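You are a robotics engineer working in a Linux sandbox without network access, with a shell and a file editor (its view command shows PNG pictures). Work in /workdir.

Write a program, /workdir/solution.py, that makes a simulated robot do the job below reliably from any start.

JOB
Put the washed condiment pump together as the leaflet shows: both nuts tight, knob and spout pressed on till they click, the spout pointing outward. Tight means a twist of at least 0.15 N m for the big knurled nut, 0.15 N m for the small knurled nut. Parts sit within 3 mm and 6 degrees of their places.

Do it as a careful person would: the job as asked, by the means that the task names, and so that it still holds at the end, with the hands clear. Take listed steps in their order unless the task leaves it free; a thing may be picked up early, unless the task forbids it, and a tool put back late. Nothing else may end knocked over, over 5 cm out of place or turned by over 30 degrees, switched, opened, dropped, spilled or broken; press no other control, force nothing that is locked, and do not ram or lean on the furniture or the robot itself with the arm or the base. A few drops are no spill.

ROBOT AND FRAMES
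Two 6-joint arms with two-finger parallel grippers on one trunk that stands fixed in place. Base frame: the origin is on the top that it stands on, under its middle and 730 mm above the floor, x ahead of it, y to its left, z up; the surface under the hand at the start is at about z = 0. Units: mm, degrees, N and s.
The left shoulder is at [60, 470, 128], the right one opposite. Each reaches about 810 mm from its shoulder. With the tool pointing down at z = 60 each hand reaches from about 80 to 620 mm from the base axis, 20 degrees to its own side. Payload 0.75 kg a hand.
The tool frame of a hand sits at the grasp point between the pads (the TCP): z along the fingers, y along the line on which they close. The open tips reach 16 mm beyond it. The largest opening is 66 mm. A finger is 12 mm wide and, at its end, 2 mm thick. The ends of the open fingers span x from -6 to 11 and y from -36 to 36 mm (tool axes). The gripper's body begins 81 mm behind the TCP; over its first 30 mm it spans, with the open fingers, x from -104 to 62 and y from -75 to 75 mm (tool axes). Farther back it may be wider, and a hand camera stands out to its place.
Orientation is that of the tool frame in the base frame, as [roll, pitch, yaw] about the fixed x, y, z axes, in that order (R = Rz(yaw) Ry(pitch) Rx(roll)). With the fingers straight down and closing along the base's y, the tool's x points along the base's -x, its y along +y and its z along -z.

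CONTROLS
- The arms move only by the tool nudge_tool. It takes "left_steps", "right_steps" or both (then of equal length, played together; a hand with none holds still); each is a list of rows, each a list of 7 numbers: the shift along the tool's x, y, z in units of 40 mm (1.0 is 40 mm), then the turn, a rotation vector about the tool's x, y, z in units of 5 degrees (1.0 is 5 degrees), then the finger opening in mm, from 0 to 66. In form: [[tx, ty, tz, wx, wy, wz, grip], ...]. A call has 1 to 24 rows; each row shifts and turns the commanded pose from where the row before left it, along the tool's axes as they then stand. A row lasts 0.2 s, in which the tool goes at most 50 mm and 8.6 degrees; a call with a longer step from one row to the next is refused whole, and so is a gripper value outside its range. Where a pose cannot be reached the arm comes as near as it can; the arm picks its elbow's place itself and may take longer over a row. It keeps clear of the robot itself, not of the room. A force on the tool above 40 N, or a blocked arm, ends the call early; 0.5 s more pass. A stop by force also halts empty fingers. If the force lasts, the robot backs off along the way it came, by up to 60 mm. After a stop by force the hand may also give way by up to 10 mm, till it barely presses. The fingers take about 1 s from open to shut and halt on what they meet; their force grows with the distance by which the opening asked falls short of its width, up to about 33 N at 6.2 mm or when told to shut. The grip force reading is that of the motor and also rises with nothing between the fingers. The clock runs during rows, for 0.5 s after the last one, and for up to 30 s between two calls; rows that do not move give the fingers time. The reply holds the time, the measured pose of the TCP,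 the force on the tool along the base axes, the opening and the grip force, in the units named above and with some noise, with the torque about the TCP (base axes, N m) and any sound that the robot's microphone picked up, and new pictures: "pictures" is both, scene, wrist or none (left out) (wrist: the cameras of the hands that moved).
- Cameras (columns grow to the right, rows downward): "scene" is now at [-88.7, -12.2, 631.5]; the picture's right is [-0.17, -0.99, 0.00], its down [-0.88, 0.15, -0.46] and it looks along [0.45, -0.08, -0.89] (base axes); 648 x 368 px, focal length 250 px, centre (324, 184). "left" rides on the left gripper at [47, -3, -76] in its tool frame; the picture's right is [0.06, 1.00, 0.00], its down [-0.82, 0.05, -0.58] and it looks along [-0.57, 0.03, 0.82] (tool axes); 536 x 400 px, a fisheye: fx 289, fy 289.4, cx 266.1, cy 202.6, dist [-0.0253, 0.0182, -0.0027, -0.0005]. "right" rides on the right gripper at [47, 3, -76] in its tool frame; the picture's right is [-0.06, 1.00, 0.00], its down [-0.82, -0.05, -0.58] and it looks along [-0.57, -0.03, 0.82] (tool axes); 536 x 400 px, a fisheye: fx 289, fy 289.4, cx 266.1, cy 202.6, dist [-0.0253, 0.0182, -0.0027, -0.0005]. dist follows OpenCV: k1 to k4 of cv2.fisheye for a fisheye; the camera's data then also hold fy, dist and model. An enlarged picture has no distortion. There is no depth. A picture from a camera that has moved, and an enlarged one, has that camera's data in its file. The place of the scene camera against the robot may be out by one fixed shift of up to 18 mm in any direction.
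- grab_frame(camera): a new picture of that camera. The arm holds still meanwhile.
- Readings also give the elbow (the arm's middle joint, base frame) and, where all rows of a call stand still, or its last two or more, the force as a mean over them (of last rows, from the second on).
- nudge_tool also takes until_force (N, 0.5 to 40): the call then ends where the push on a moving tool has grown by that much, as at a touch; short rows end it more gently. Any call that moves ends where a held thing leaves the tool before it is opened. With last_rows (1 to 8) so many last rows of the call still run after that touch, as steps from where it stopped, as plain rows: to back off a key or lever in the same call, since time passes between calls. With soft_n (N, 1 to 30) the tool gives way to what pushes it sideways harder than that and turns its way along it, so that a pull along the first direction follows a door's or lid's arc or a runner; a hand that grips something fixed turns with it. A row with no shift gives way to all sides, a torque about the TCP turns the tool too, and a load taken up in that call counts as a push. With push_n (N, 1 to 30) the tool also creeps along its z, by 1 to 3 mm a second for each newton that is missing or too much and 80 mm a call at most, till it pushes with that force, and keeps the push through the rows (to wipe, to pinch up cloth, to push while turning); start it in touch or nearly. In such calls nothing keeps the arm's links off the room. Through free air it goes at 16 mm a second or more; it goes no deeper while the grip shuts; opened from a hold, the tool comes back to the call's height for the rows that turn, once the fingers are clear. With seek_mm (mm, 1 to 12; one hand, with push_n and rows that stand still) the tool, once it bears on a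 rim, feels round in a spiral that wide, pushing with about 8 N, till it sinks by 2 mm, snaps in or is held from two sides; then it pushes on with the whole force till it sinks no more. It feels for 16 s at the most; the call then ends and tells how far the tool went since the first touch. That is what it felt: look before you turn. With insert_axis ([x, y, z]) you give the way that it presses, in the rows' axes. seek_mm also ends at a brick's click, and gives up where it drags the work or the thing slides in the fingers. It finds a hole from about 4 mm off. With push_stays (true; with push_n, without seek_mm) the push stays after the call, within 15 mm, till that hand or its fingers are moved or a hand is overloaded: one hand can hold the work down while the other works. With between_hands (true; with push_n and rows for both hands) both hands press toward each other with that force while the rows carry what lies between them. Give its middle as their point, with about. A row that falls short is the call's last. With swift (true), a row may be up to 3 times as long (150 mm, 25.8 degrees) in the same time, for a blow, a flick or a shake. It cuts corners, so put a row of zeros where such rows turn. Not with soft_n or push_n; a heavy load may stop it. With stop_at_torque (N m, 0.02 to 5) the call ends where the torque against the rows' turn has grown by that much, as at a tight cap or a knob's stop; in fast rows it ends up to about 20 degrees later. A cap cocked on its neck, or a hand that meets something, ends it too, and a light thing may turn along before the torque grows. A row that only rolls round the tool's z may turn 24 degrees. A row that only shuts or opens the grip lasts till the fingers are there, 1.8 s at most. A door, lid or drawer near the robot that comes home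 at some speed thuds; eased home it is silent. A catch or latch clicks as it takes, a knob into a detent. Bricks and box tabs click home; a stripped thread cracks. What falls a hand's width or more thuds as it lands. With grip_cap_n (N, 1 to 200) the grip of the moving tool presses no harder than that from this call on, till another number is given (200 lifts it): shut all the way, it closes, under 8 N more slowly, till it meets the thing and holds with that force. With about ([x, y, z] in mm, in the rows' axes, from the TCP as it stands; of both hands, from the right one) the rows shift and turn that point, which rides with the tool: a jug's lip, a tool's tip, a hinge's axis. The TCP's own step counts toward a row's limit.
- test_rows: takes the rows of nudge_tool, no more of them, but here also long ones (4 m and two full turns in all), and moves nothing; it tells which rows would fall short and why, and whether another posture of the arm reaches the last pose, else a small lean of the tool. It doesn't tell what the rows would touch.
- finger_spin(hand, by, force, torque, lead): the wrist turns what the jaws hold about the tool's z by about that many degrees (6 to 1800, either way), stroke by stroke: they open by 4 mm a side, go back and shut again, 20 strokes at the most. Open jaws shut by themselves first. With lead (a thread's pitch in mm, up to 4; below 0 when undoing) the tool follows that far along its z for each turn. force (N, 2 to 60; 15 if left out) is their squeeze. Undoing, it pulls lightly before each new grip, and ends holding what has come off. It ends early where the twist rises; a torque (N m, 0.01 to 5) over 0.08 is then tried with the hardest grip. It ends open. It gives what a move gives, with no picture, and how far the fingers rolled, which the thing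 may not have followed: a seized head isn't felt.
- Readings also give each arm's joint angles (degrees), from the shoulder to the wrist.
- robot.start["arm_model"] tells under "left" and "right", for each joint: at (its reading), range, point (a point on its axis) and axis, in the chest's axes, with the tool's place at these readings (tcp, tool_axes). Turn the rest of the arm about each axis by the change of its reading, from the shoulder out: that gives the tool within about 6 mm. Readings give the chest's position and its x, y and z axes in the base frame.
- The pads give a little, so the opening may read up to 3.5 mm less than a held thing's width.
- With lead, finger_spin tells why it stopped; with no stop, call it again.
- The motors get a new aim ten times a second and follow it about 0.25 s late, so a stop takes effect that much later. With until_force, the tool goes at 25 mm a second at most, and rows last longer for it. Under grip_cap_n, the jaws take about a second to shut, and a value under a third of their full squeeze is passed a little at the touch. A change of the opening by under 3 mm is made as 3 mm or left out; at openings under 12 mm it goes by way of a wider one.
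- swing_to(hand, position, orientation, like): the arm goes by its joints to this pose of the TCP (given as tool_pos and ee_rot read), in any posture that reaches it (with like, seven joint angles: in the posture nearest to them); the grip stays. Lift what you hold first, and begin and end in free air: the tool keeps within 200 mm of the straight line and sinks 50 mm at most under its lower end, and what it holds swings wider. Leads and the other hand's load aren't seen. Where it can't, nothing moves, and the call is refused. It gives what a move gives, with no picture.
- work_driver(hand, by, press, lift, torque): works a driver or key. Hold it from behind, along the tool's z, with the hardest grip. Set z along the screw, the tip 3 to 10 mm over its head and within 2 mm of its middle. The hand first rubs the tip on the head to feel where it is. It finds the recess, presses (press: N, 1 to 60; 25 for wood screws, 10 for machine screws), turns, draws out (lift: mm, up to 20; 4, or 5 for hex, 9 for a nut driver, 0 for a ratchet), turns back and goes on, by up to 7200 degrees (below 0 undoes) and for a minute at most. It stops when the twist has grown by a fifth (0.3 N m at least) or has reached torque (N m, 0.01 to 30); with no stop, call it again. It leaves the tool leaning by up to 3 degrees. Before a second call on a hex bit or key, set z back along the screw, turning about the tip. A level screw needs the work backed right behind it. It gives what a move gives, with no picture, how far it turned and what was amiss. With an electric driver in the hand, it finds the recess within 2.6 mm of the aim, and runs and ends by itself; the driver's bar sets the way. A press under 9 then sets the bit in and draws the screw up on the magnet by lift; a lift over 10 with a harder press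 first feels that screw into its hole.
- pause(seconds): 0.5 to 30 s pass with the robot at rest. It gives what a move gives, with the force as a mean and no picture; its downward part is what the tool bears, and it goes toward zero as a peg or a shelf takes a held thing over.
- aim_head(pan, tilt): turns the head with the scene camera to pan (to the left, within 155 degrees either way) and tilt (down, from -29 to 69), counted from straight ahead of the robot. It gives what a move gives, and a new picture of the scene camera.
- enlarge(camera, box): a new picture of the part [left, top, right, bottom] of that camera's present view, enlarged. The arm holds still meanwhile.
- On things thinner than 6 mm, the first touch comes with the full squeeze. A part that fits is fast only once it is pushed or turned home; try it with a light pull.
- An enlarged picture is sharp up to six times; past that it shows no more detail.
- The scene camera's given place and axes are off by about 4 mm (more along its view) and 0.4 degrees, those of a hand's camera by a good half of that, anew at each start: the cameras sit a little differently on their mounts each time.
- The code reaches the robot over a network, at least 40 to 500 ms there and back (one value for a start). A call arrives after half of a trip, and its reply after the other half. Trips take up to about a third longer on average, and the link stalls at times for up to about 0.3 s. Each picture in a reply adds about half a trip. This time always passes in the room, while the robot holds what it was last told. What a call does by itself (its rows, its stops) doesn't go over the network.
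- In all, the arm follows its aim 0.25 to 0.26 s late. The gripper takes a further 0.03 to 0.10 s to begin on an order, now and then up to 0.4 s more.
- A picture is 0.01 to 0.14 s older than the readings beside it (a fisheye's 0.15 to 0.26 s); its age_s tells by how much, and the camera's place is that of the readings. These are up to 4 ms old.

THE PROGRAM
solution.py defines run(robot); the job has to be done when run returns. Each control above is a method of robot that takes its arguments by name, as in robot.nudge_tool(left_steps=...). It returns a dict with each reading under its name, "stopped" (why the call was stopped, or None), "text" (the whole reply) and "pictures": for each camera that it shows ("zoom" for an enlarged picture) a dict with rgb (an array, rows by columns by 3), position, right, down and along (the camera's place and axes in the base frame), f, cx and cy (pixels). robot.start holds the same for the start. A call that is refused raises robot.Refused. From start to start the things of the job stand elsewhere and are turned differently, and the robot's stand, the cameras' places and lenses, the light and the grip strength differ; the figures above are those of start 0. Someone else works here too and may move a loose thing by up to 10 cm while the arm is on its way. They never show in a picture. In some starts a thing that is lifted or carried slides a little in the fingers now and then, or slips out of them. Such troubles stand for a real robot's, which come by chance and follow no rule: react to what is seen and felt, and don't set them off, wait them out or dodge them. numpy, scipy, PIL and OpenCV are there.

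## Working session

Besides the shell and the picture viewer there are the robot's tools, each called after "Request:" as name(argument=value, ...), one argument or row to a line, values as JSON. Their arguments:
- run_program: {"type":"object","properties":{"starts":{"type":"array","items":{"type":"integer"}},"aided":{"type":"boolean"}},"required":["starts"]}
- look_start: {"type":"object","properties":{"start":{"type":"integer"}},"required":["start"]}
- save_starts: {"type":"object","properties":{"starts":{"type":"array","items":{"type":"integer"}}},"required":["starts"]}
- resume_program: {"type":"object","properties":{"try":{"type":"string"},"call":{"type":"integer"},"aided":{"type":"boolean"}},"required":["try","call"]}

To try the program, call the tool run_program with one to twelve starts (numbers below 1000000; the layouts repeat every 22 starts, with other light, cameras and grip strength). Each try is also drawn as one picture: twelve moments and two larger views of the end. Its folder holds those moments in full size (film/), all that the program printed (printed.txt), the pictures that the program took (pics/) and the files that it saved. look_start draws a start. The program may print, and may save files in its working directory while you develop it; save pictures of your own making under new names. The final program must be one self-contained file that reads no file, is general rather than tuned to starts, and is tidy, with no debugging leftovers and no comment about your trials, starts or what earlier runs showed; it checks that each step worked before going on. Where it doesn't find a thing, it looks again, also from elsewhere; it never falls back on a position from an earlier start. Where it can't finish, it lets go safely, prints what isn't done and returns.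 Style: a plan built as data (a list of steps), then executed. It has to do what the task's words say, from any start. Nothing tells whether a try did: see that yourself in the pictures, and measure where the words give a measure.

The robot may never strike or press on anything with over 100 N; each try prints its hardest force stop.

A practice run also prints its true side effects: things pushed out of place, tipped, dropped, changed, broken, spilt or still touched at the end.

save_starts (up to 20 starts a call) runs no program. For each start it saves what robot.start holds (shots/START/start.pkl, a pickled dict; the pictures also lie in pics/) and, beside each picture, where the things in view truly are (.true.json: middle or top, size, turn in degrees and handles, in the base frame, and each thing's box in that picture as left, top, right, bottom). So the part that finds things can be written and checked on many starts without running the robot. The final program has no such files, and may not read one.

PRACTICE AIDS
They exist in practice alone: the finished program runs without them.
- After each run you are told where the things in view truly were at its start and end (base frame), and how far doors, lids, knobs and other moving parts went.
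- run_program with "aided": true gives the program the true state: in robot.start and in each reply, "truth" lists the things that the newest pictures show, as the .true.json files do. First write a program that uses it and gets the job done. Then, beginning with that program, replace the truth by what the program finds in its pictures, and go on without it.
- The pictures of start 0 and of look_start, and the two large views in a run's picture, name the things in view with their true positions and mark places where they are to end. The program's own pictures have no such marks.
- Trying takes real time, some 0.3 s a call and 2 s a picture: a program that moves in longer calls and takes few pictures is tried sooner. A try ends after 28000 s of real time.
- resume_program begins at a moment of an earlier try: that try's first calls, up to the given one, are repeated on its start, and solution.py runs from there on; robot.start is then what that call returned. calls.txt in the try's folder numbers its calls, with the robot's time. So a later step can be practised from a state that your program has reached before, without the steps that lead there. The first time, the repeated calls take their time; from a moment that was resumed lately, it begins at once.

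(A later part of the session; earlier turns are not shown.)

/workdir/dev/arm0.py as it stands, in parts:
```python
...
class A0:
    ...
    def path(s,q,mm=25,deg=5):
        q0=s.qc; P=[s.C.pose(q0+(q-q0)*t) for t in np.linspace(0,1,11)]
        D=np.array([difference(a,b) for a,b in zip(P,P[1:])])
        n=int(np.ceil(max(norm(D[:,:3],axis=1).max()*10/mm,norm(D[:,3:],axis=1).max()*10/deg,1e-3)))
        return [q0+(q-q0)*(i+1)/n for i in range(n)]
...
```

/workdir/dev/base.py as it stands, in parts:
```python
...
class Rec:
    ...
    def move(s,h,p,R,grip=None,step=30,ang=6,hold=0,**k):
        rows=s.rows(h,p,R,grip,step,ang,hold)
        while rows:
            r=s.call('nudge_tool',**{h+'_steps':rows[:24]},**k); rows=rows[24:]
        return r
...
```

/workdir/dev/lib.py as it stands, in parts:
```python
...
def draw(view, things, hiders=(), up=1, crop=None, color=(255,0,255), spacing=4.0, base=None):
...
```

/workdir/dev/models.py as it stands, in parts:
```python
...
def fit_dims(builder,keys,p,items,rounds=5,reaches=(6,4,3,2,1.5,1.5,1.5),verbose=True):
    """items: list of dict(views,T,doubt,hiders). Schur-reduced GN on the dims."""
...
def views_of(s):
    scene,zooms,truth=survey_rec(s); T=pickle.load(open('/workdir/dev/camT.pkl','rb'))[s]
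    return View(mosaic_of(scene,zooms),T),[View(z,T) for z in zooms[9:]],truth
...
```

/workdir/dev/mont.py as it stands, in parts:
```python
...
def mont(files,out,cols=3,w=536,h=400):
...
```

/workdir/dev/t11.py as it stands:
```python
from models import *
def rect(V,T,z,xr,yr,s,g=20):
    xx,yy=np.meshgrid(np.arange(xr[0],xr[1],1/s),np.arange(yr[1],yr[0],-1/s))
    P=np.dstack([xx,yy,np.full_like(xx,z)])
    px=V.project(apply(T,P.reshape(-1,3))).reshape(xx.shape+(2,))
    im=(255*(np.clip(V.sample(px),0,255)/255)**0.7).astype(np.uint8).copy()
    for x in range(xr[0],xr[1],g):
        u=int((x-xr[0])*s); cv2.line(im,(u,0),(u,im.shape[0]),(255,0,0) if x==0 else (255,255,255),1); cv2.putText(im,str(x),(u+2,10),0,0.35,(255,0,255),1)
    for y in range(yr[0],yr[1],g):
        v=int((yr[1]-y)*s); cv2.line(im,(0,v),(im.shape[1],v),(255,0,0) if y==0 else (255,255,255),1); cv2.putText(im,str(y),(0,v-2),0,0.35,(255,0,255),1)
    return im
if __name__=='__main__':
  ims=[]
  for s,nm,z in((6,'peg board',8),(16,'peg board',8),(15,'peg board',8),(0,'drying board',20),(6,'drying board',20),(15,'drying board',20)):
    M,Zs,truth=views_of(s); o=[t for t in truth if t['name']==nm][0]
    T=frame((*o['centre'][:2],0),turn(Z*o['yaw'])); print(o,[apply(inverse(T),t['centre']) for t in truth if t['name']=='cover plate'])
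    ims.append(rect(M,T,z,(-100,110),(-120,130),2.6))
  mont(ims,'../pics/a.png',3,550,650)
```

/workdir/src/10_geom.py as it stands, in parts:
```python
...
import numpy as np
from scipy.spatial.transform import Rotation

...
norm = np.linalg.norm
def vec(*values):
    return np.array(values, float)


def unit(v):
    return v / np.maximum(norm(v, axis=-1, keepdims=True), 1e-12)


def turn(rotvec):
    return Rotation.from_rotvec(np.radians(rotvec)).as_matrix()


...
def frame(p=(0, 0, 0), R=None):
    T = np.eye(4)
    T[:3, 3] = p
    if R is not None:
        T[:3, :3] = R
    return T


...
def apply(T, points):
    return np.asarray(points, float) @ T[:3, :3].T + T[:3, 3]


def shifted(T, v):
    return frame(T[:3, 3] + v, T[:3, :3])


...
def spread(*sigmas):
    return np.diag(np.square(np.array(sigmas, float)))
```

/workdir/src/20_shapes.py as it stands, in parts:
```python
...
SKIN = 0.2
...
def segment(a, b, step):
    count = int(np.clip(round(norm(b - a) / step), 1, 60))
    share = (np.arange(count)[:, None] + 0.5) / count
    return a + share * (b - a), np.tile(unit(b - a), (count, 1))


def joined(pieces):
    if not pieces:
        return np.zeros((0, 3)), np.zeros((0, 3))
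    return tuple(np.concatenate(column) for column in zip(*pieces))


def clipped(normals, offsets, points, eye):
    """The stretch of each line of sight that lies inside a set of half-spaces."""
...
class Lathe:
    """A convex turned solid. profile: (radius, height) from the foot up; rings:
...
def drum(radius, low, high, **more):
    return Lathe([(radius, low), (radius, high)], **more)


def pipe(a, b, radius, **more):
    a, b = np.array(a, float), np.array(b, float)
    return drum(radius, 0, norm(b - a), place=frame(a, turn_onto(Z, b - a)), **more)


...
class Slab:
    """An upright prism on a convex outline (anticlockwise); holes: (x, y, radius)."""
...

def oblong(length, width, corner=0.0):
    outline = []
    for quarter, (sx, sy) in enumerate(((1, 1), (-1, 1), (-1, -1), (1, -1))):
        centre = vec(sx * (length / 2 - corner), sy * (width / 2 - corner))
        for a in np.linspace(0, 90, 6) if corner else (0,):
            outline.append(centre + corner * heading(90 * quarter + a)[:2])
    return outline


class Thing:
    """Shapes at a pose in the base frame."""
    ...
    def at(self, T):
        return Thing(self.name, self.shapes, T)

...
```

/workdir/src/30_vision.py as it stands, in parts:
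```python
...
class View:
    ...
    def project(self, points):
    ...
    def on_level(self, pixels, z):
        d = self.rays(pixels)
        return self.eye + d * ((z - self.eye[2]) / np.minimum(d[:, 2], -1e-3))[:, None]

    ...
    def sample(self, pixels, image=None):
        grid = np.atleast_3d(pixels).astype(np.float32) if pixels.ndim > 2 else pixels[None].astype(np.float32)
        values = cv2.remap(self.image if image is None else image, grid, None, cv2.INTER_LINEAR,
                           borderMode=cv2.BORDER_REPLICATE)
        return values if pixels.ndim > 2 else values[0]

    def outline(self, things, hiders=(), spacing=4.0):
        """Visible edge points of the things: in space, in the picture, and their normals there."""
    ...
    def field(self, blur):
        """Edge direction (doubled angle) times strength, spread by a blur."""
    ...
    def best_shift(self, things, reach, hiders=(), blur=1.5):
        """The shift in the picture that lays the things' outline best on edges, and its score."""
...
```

View /workdir/pics/a.png

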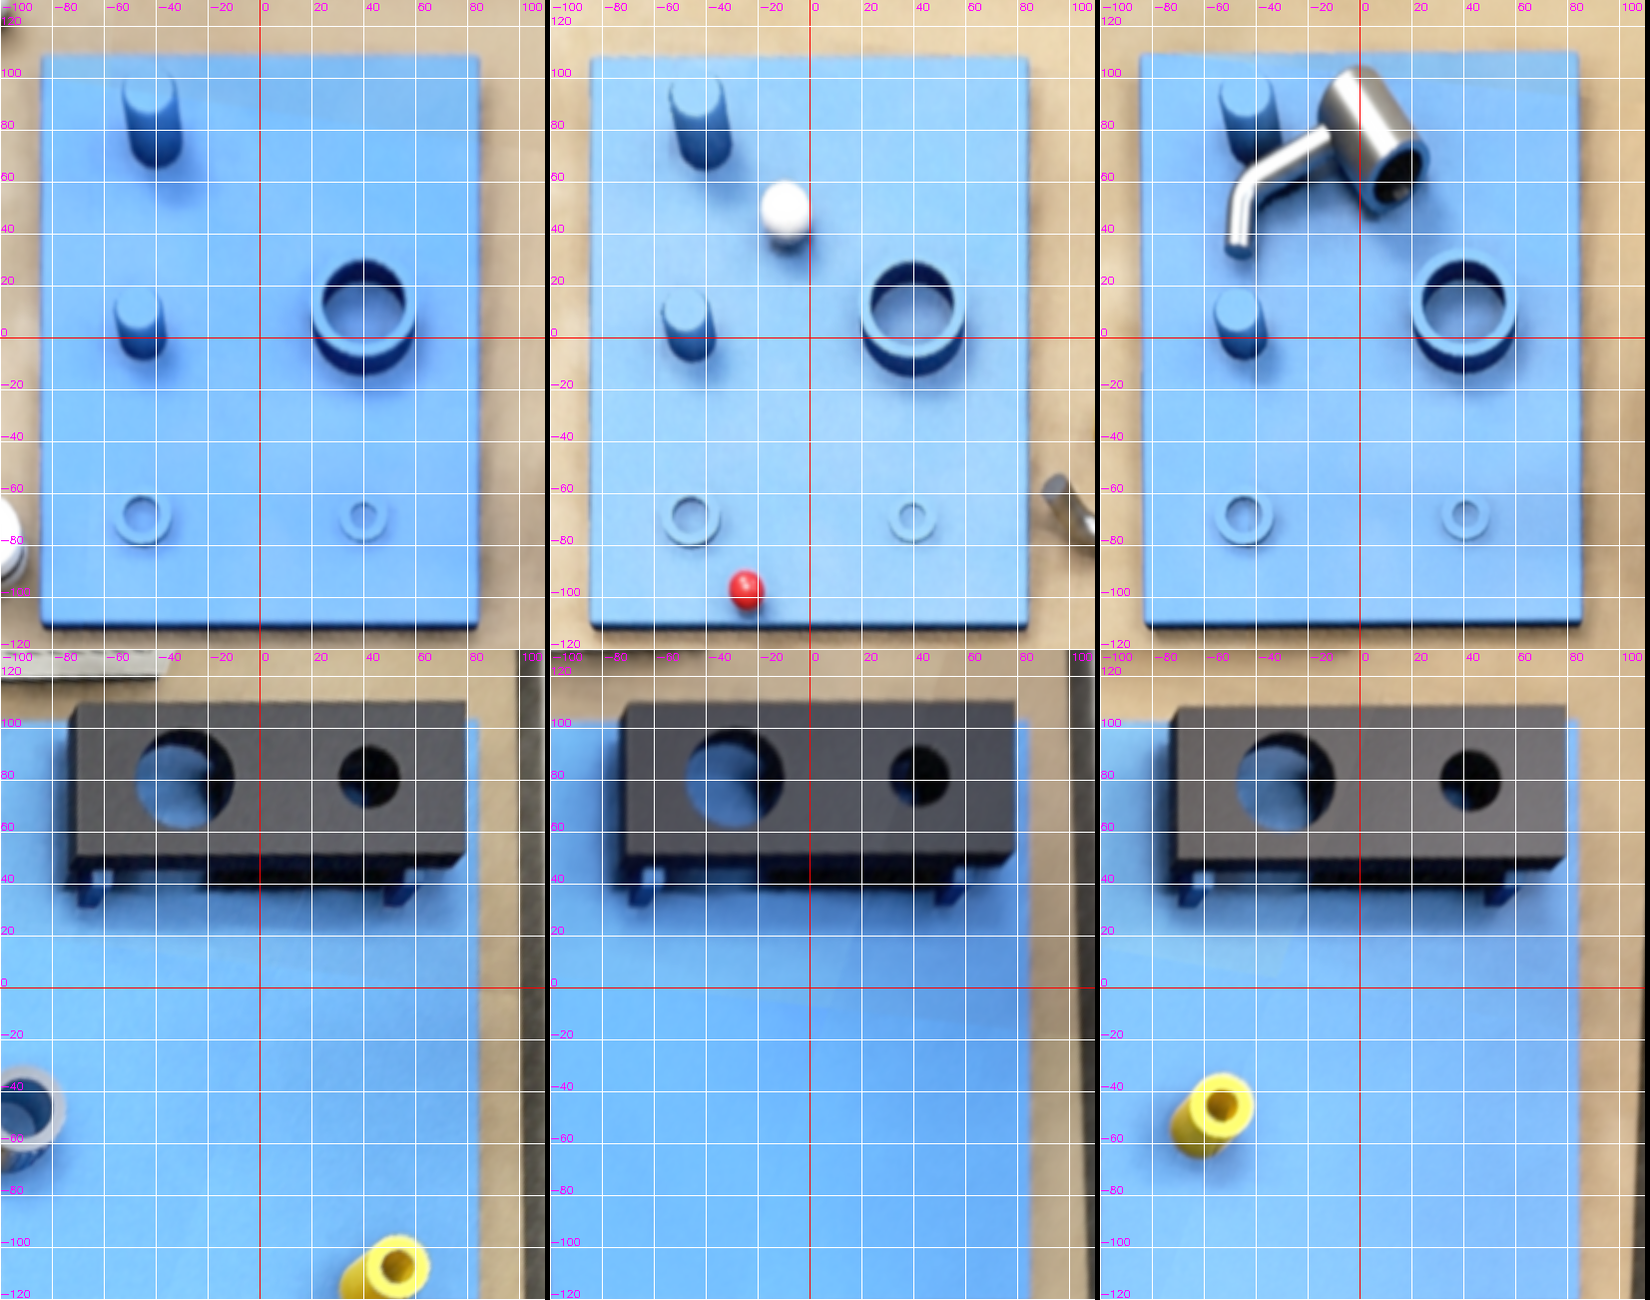

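```bash
cd /workdir; python - <<'E'
p='src/20_shapes.py'; s=open(p).read()
s=s.replace('''def oblong(length''','''class Hull:
    """The convex hull of some corners."""

    def __init__(self, corners):
        self.corners = np.array(corners, float)
        hull = ConvexHull(self.corners)
        self.normals, self.offsets = hull.equations[:, :3], -hull.equations[:, 3]
        self.creases = [(i, j, np.intersect1d(hull.simplices[i], hull.simplices[j]))
                        for i, row in enumerate(hull.neighbors) for j in row if i < j]

    def edges(self, eye, step):
        front = self.normals @ eye > self.offsets
        return joined([segment(*self.corners[ends], step) for i, j, ends in self.creases if front[i] != front[j]])

    def hides(self, points, eye, grow=0.0):
        t0, t1 = clipped(self.normals, self.offsets + grow - SKIN, points, eye)
        return t0 < t1


def block(*spans):
    return Hull(list(itertools.product(*spans)))


class Wire:
    """A thin round wire along a line of points."""

    def __init__(self, path, radius):
        self.path, self.radius = path, radius
        self.envelope = drum(np.hypot(*path[:, :2].T).max() + radius, path[:, 2].min() - radius,
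                             path[:, 2].max() + radius)

    def edges(self, eye, step):
        every = max(1, int(step / 3))
        middle, along = (self.path[1:] + self.path[:-1])[::every] / 2, unit(np.diff(self.path, axis=0))[::every]
        aside = self.radius * unit(np.cross(along, eye - middle))
        return np.r_[middle + aside, middle - aside], np.r_[along, along]

    def hides(self, points, eye, grow=0.0):
        return self.envelope.hides(points, eye, grow)

    def beads(self):
        return self.envelope.beads()


def oblong(length''')
open(p,'w').write(s)
p='src/10_geom.py'; s=open(p).read()
s=s.replace("from scipy.spatial.transform","from scipy.spatial import ConvexHull, cKDTree\nfrom scipy.spatial.transform")
open(p,'w').write(s)
E
cd dev; cat > t12.py <<'E'
from models import *
def pegb(p):
    return [Slab(oblong(p['L'],p['W']),0,8),drum(p['r1'],8,p['h1'],place=frame((p['x1'],p['y1'],0))),drum(p['r2'],8,p['h2'],place=frame((p['x2'],p['y2'],0))),
      drum(p['r3'],8,p['h3'],place=frame((p['x3'],p['y3'],0)),rings=[(p['i3'],p['h3'],1)])]
def dryb(p): return [Slab(oblong(p['L'],p['W']),0,8)]
D={s:views_of(s) for s in range(20)}
for nm,b,p in (('peg board',pegb,dict(L=170,W=220,r1=10,h1=32,x1=-40,y1=75,r2=9,h2=24,x2=-45,y2=0,r3=19.5,h3=20,x3=40,y3=5,i3=16)),('drying board',dryb,dict(L=190,W=230))):
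    items=[dict(views=[D[s][0]],T=frame((*o['centre'][:2],0),turn(Z*o['yaw'])),doubt=spread(1,1,.05,.01,.01,1)) for s in D for o in D[s][2] if o['name']==nm]
    fit_dims(b,list(p),p,items,rounds=5,reaches=(3,2,1.5))
def spout(p):
    pts=[(p['cR']-1,0,p['z0']),(p['x1'],0,p['z1']),(p['x2'],0,p['z2']),(p['x3'],0,p['z3'])]
    f=p['f']
    return [Lathe([(p['cR'],0),(p['cR'],p['cH']-f),(p['cR']-0.3*f,p['cH']-0.3*f),(p['cR']-f,p['cH'])],rings=[(p['cB'],0,-1)])]+[pipe(a,b,p['tR'],rims=(False,b is pts[-1])) for a,b in zip(pts,pts[1:])]
ps=dict(cR=14.5,cH=35,cB=11.4,f=2,z0=27,x1=46,z1=30,x2=54,z2=27,x3=65,z3=16,tR=5)
items=[]
for s,(M,Zs,truth) in D.items():
    o=[t for t in truth if t['name']=='pump spout']
    if not o: continue
    o=o[0]; V=min(Zs[2:],key=lambda V:norm(V.project(o['centre'])[0]-V.size/2))
    best=None
    for R0 in ([turn(X*180)] if o['tilt']>150 else [turn(Y*8)@turn(X*90),turn(Y*8)@turn(-X*90)]):
        for yaw in range(0,360,10):
            R=turn(Z*yaw)@R0; t=Thing('s',spout(ps),frame(o['centre']-R@vec(27,0,18),R))
            sh,sc=V.best_shift([t],20,blur=3)
            if best is None or sc>best[0]: best=(sc,t,sh)
    sc,t,sh=best; c=np.array(o['centre']); t=t.at(shifted(t.T,V.on_level(V.project(c)+sh,c[2])[0]-c))
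    F=fit([t],[V],c,spread(3,3,1,6,6,6),reaches=(10,8,6,4,3,2)); t=t.at(F.move@t.T)
    items.append(dict(views=[V],T=t.T,doubt=spread(2,2,1,4,4,4),s=s))
ps=fit_dims(spout,list(ps),ps,items,rounds=8,reaches=(4,3,3,2,2,1.5))
for I in items: print(I['s'],round(I['share'],2),Rotation.from_matrix(I['T'][:3,:3]).as_euler('xyz',degrees=True),Thing('',spout(ps),I['T']).beads()[:,2].min().round(1))
mont([draw(I['views'][0],[Thing('',spout(ps),I['T'])],up=2,crop=10) for I in items[:12]],'../pics/a.png',6,300,300)
E
python t12.py
```

```text
{'L': 168.83, 'W': 218.87, 'r1': 10.32, 'h1': 33.42, 'x1': -39.89, 'y1': 75.62, 'r2': 9.35, 'h2': 25.68, 'x2': -44.94, 'y2': 0.6, 'r3': 20.18, 'h3': 19.48, 'x3': 40.1, 'y3': 5.71, 'i3': 15.87} share 0.89 5
{'L': 188.99, 'W': 229.05} share 0.72 17
{'cR': 14.47, 'cH': 35.92, 'cB': 11.11, 'f': 2.64, 'z0': 26.94, 'x1': 45.44, 'z1': 30.93, 'x2': 55.8, 'z2': 25.98, 'x3': 64.16, 'z3': 15.46, 'tR': 5.11} share 0.71 20
0 0.72 [179.07  -2.   101.43] -1.9
1 0.79 [179.61  -1.64 159.62] -4.4
2 0.51 [  96.44    7.1  -113.06] 5.8
3 0.77 [179.73  -1.1  174.44] -2.8
4 0.73 [91.51  6.74 87.43] 6.1
5 0.62 [  89.82   16.03 -115.53] 1.7
6 0.62 [-179.53   -2.35  -78.42] 2.6
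7 0.58 [  91.37   11.16 -138.83] 5.1
8 0.62 [-89.69  15.06  56.04] -5.9
9 0.77 [110.88   0.45 157.33] 0.1
10 0.72 [-92.28  15.78 117.75] -8.2
11 0.76 [179.52  -2.16 -81.36] 0.8
12 0.63 [91.87  0.21 10.66] 3.8
13 0.83 [-179.45   -1.1  -160.37] 1.4
14 0.72 [ 78.63  19.14 114.25] -3.2
15 0.77 [ 91.68   5.94 121.4 ] 6.2
16 0.74 [-179.26   -1.45   66.68] 2.9
17 0.7 [ 91.88   5.79 148.79] 2.7
18 0.67 [179.73  -1.38 150.7 ] -3.4
19 0.83 [ 91.98   7.04 143.88] 6.4
```

View /workdir/pics/a.png

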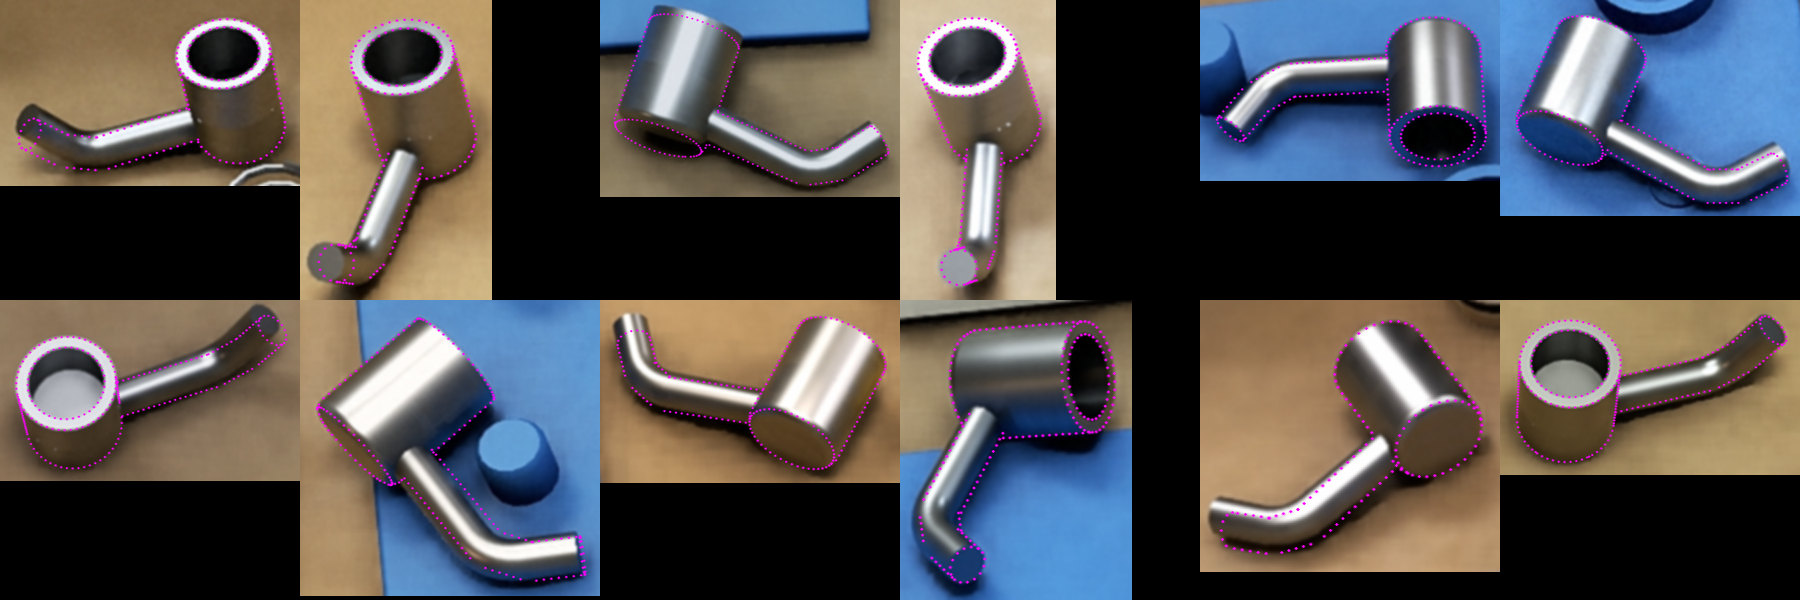

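```bash
cd /workdir/dev; cat >> t12.py <<'E'
from t11 import rect
ims=[rect(I['views'][0],I['T']@frame(R=turn(X*-90))@frame(R=turn(X*180)),0,(-20,80),(-10,50),6,10) for I in items if I['s'] in(4,15,19,17)]
for s in (12,18):
    M,Zs,truth=D[s]; o=[t for t in truth if t['name']=='spring'][0]; print(o)
    V=min(Zs[2:],key=lambda V:norm(V.project(o['centre'])[0]-V.size/2)); c=np.array(o['centre'])
    u,v=V.project(c)[0].astype(int); ims.append(cv2.resize(np.clip(V.image[v-60:v+60,u-100:u+100],0,255).astype(np.uint8),(600,360),interpolation=cv2.INTER_CUBIC))
mont(ims,'../pics/a.png',3,600,360)
E
python t12.py | tail -2
```

```text
{'name': 'spring', 'centre': [211.0, -110.0, 14.0], 'size': [28.0, 28.0, 58.0], 'yaw': 177.0, 'tilt': 90, 'foot_top_z': [-4.0, 33.0]}
{'name': 'spring', 'centre': [428.0, 194.0, 14.0], 'size': [28.0, 28.0, 58.0], 'yaw': 2.0, 'tilt': 90, 'foot_top_z': [-6.0, 34.0]}
```

View /workdir/pics/a.png

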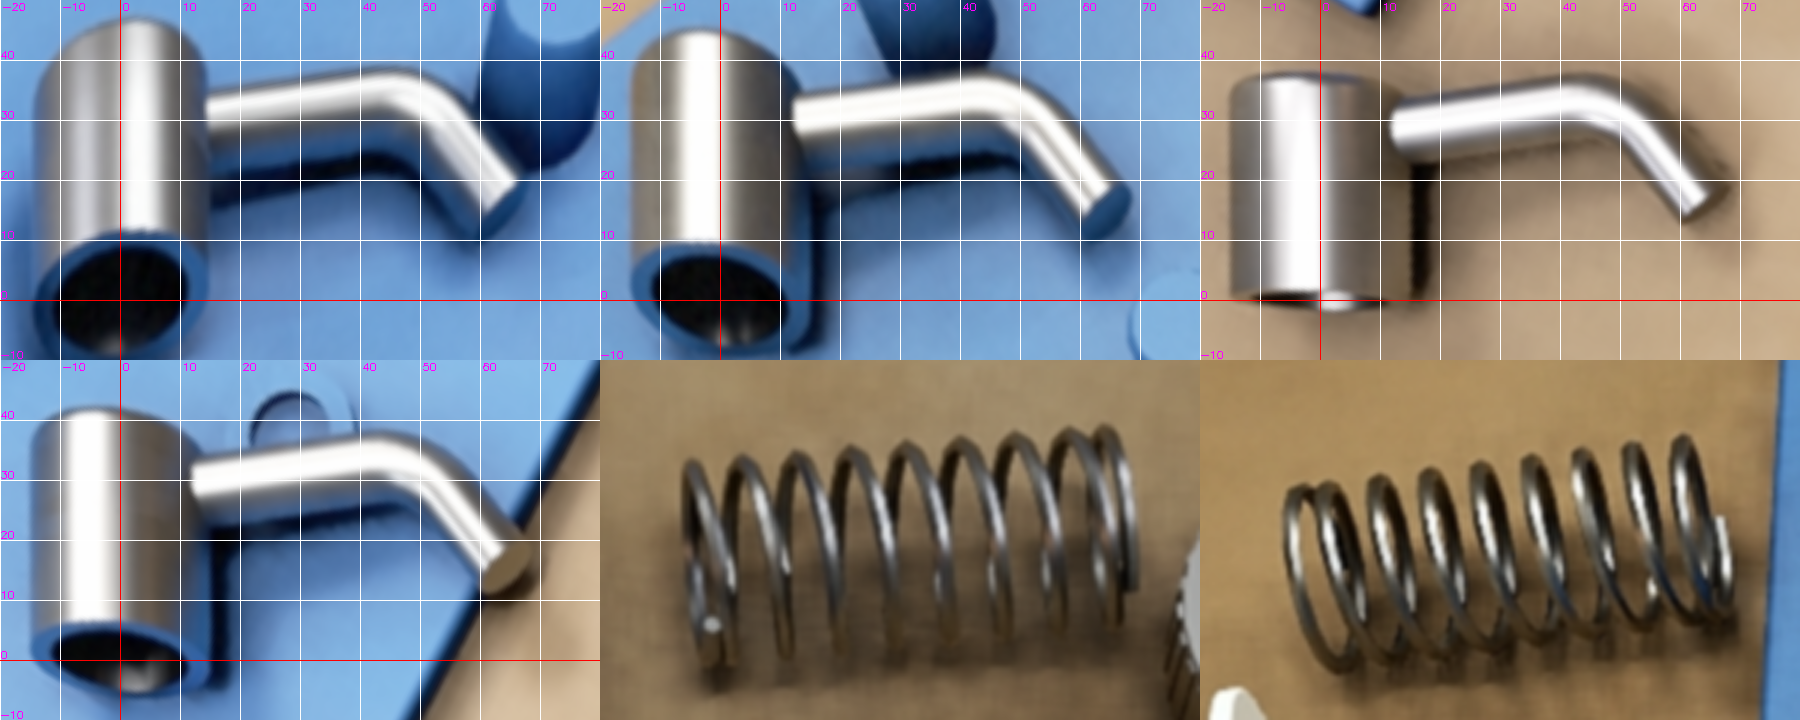

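```bash
cd /workdir/dev; cat > t13.py <<'E'
from models import *
ims=[]
for s in range(20):
    M,Zs,truth=views_of(s)
    L=np.log(M.image+6); ch=np.dstack([L[...,0]-L[...,1],L[...,2]-L[...,1],L.mean(2)])
    g=np.array([(x,y,0) for x in range(100,400,10) for y in range(-330,200,10)])
    v=M.sample(M.project(g),ch); med=np.median(v,0); ok=norm(v[:,:2]-med[:2],axis=1)<0.15
    o={t['name']:t for t in truth}
    def at(n,d): 
        return M.sample(M.project(np.array(o[n]['centre'])+d),ch)[0]-med if n in o else np.zeros(3)
    print(s,med,v[ok].std(0),'nut',at('big knurled nut',vec(0,14,10)),'knob',at('plunger knob',vec(0,0,12)),'ball',at('inlet ball',vec(0,0,0)),'red',at('outlet ball',0)[:2],'yel',at('portion collar',vec(0,9,7))[:2],'blue',at('drying board',vec(0,0,-2))[:2])
    if s in(2,7,9,12,14,18):
        d=ch-med.astype(np.float32); ims.append(np.clip(np.dstack([128+400*d[...,0],128+100*d[...,2],128+400*d[...,1]]),0,255).astype(np.uint8)[100:950,300:1750])
mont(ims,'../pics/a.png',2,870,510)
E
python t13.py
```

```text
0 [ 0.09 -0.24  5.18] [0.02 0.03 0.18] nut [-0.14  0.29  0.28] knob [-0.09  0.27 -1.05] ball [-0.09  0.24  0.39] red [1.66 0.22] yel [-0.09 -0.88] blue [-0.7   0.62]
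1 [ 0.06 -0.23  5.32] [0.02 0.03 0.21] nut [-0.12  0.29 -0.12] knob [-0.04  0.24 -1.07] ball [-0.06  0.23  0.24] red [1.08 0.26] yel [-0.06 -0.7 ] blue [-0.68  0.38]
2 [ 0.06 -0.19  5.08] [0.02 0.03 0.23] nut [-0.13  0.2  -0.01] knob [-0.18  0.32 -1.23] ball [-0.09  0.19  0.48] red [1.45 0.24] yel [-0.05 -1.18] blue [-0.71  0.54]
3 [ 0.09 -0.18  5.18] [0.02 0.03 0.19] nut [-0.11  0.2   0.22] knob [-0.1   0.28 -0.78] ball [-0.08  0.15  0.29] red [0.44 0.2 ] yel [-0.01 -1.7 ] blue [-0.73  0.54]
4 [ 0.12 -0.22  5.18] [0.02 0.02 0.17] nut [-0.16  0.3   0.17] knob [-0.08  0.32 -1.34] ball [-0.11  0.2   0.3 ] red [1.4  0.27] yel [ 0.11 -1.69] blue [-0.66  0.56]
5 [ 0.1  -0.22  5.19] [0.02 0.02 0.18] nut [-0.14  0.22  0.36] knob [-0.14  0.29 -0.06] ball [-0.1   0.22  0.38] red [0.78 0.28] yel [-0.1  -0.61] blue [-0.72  0.54]
6 [ 0.12 -0.2   5.12] [0.02 0.02 0.2 ] nut [-0.17  0.21  0.41] knob [-0.11  0.28 -1.2 ] ball [-0.13  0.2   0.43] red [1.2  0.31] yel [-0.12 -1.03] blue [-0.8  0.7]
7 [ 0.13 -0.25  5.19] [0.02 0.03 0.17] nut [-0.16  0.27  0.3 ] knob [-0.11  0.3  -0.85] ball [-0.13  0.25  0.37] red [1.13 0.23] yel [-0.13 -0.61] blue [-0.72  0.59]
8 [ 0.17 -0.31  5.23] [0.02 0.02 0.16] nut [-0.17  0.31  0.33] knob [-0.09  0.27 -0.99] ball [-0.17  0.31  0.33] red [0.13 0.3 ] yel [-0.17 -0.84] blue [-0.71  0.58]
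9 [ 0.08 -0.21  5.2 ] [0.02 0.02 0.24] nut [-0.16  0.28  0.21] knob [-0.16  0.34 -1.1 ] ball [-0.08  0.21  0.36] red [0.98 0.28] yel [ 0.07 -1.43] blue [-0.78  0.55]
10 [ 0.15 -0.24  5.22] [0.02 0.02 0.18] nut [-0.15  0.26  0.28] knob [-0.11  0.31 -0.88] ball [-0.15  0.24  0.35] red [1.22 0.27] yel [-0.15 -1.04] blue [-0.68  0.71]
11 [ 0.07 -0.27  5.23] [0.02 0.02 0.19] nut [-0.16  0.32  0.03] knob [-0.1   0.3  -0.72] ball [-0.07  0.27  0.34] red [0.72 0.27] yel [-0.07 -0.77] blue [0. 0.]
12 [ 0.11 -0.24  5.05] [0.02 0.03 0.18] nut [-0.14  0.27  0.24] knob [-0.07  0.26 -1.57] ball [-0.12  0.26  0.4 ] red [1.25 0.28] yel [-0.11 -1.03] blue [-0.69  0.59]
13 [ 0.03 -0.18  5.21] [0.01 0.03 0.21] nut [-0.15  0.26  0.18] knob [-0.15  0.32 -0.87] ball [-0.03  0.18  0.35] red [1.36 0.27] yel [ 0.01 -1.59] blue [-0.72  0.48]
14 [ 0.1  -0.21  5.18] [0.02 0.03 0.18] nut [-0.11  0.21  0.02] knob [-0.15  0.31 -0.48] ball [-0.1   0.21  0.38] red [1.09 0.23] yel [-0.1  -0.74] blue [0. 0.]
15 [ 0.15 -0.29  5.17] [0.03 0.03 0.21] nut [-0.15  0.3   0.26] knob [-0.08  0.29 -1.08] ball [-0.15  0.29  0.4 ] red [1.49 0.29] yel [-0.15 -0.84] blue [-0.69  0.66]
16 [ 0.12 -0.24  5.23] [0.02 0.03 0.14] nut [-0.27  0.39 -0.29] knob [-0.09  0.27 -0.88] ball [-0.12  0.24  0.33] red [1.1  0.27] yel [-0.12 -0.7 ] blue [0. 0.]
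17 [ 0.15 -0.24  5.14] [0.02 0.02 0.17] nut [-0.16  0.26  0.29] knob [-0.11  0.33 -1.15] ball [-0.15  0.24  0.43] red [1.69 0.41] yel [-0.15 -0.96] blue [-0.72  0.62]
18 [ 0.15 -0.36  5.09] [0.02 0.02 0.17] nut [-0.18  0.32  0.31] knob [-0.15  0.3  -0.36] ball [-0.15  0.36  0.48] red [0.97 0.3 ] yel [-0.15 -0.9 ] blue [-0.67  0.7 ]
19 [ 0.13 -0.22  5.25] [0.02 0.03 0.24] nut [-0.13  0.22  0.32] knob [-0.12  0.29 -1.08] ball [-0.13  0.22  0.32] red [1.3  0.26] yel [-0.14  0.15] blue [-0.72  0.49]
```

View /workdir/pics/a.png

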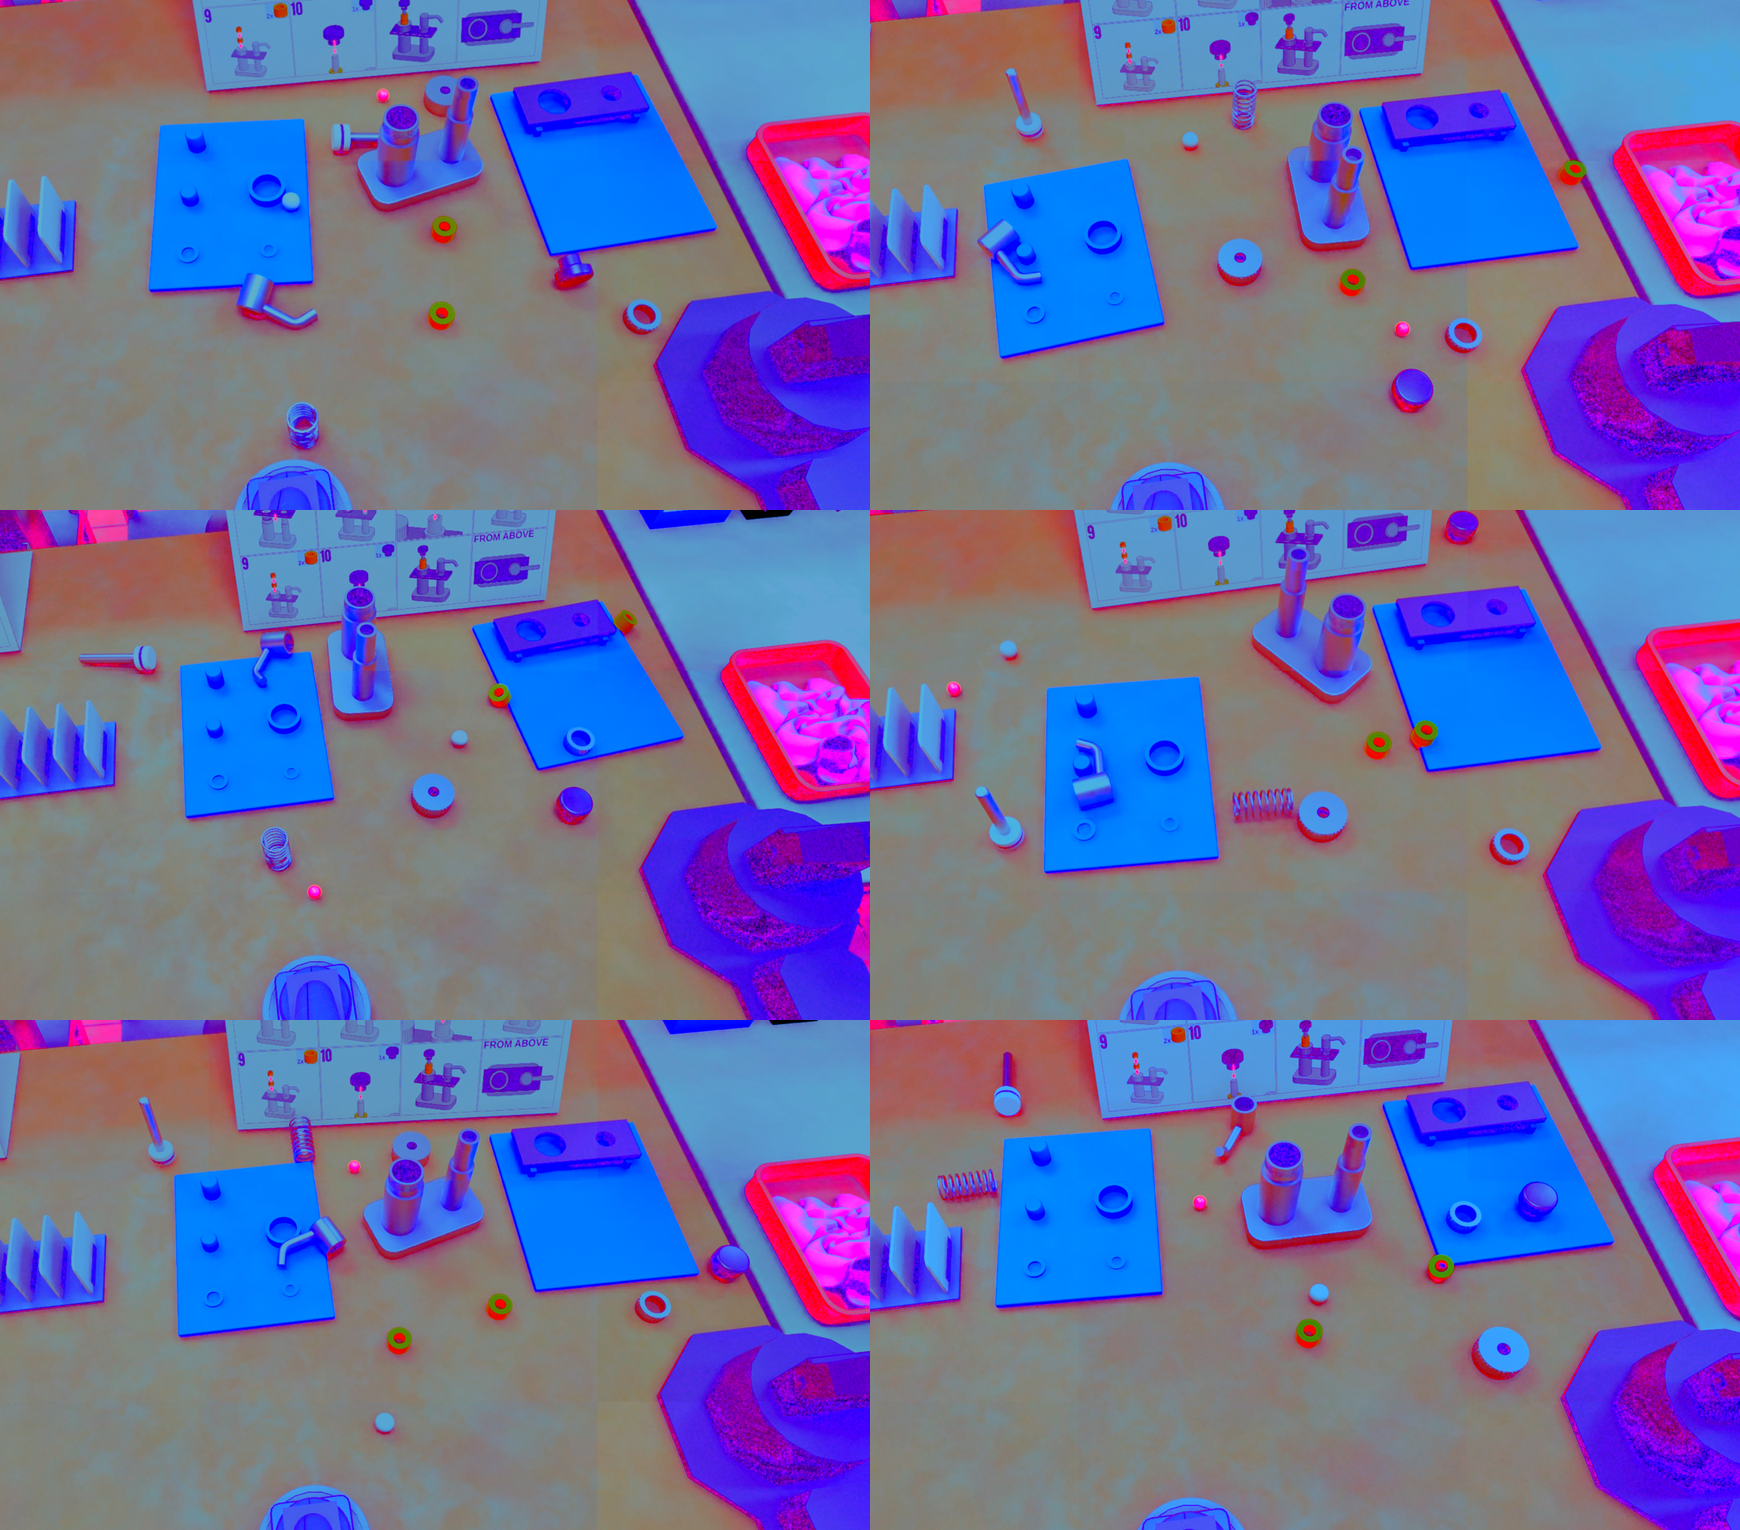

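```bash
cd /workdir; python - <<'E'
p='src/20_shapes.py'; s=open(p).read()
a=s.index("    def beads(self):\n        rim = np.concatenate([segment(a, b, 7)")
b=s.index("class Hull:")
s=s[:a]+'''    def beads(self):
        rim = np.concatenate([segment(a, b, 7)[0] for a, b in zip(self.corners, self.ends)])
        grid = np.array(list(itertools.product(*map(np.arange, rim.min(0)[:2], rim.max(0)[:2], (9, 9)), [0])))
        inner = grid[(grid @ self.sides.T < self.offsets[:-2] - 3).all(1)]
        for x, y, r in self.holes:
            inner = inner[norm(inner - (x, y, 0), axis=1) > r]
        return np.concatenate([inner + self.high * Z, rim + self.high * Z, rim + self.low * Z])


'''+s[b:]
open(p,'w').write(s)
E
cd dev; cat > t14.py <<'E'
from models import *
from t11 import rect
from scipy.optimize import minimize
D={s:views_of(s) for s in range(20)}
def spring(p):
    t=np.arange(0,9*12+1)/12
    z=np.interp(t,[0,p['e'],9-p['e'],9],[p['z0'],p['z1'],58-p['z1'],58-p['z0']])
    return [Wire(np.c_[p['R']*np.cos(2*np.pi*t),p['hand']*p['R']*np.sin(2*np.pi*t),z],p['r'])]
for hand in (1,-1):
  p=dict(e=.75,z0=1,z1=2.5,R=13,r=1.1,hand=hand); items=[]
  for s,(M,Zs,truth) in D.items():
    o=[t for t in truth if t['name']=='spring']
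    if not o or o[0]['tilt'] not in (0,90): continue
    o=o[0]; c=np.array(o['centre']); V=min(Zs[2:],key=lambda V:norm(V.project(c)[0]-V.size/2)); best=None
    for R in ([turn(Z*a) for a in range(0,360,30)] if o['tilt']==0 else [turn(Z*y)@turn(Y*90)@turn(Z*a) for a in range(0,360,30) for y in range(0,180,5)]):
        t=Thing('s',spring(p),frame(c-R@vec(0,0,29),R)); sh,sc=V.best_shift([t],3,blur=1)
        if best is None or sc>best[0]: best=(sc,t,sh)
    sc,t,sh=best; t=t.at(shifted(t.T,V.on_level(V.project(c)+sh,c[2])[0]-c))
    items.append(dict(views=[V],T=t.T,doubt=spread(1,1,.1,.1,.1,10) if o['tilt']==0 else spread(1,1,.1,5,5,3),s=s,sc=sc))
  print(hand,np.mean([I['sc'] for I in items]))
  if hand==1:
    def cost(x):
        q=dict(p,e=x[0],z0=x[1],z1=x[2],R=x[3],r=x[4]); tot=0
        for I in items:
            V=I['views'][0]; _,px,n=V.outline([Thing('',spring(q),I['T'])]); f=V.sample(px,V.field(1)); tot-=np.mean(f[:,0]*(n[:,0]**2-n[:,1]**2)+f[:,1]*2*n.prod(1))
        return tot/len(items)
    x=np.array([.75,1,2.5,13,1.1])
    for it in range(3):
        q=dict(p,e=x[0],z0=x[1],z1=x[2],R=x[3],r=x[4])
        for I in items:
            F=fit([Thing('',spring(q),I['T'])],I['views'],apply(I['T'],(0,0,29)),I['doubt'],reaches=(2,1.5,1.5)); I['T']=F.move@I['T']; I['share']=F.share
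        r=minimize(cost,x,method='Nelder-Mead',options=dict(maxfev=150,initial_simplex=x+np.vstack([np.zeros(5),np.eye(5)*.25]))); x=r.x; print(x,r.fun,np.mean([I['share'] for I in items]))
    ims=[draw(I['views'][0],[Thing('',spring(q),I['T'])],up=3,crop=10) for I in items[:2]+items[-2:]]
M=D[0][0]
ims+=[rect(M,frame(),8,(-80,90),(-80,90),2.4),rect(M,frame((60,-470,0)),20,(-220,140),(-140,140),1.4)]
M=D[5][0]
ims+=[rect(M,frame(),8,(-80,90),(-80,90),2.4),rect(M,frame((60,-470,0)),20,(-220,140),(-140,140),1.4)]
mont(ims,'../pics/a.png',4,480,420)
E
python t14.py
```

```text
1 0.46057468354701997
[ 0.85  1.86  2.58 13.12  1.08] -0.459557742648259 0.4914351851851852
[ 0.87  1.93  2.57 13.11  1.08] -0.4625906169947018 0.5081018518518519
[ 0.88  1.93  2.57 13.09  1.09] -0.4622691462676869 0.5037037037037037
-1 0.44273145496845245
```

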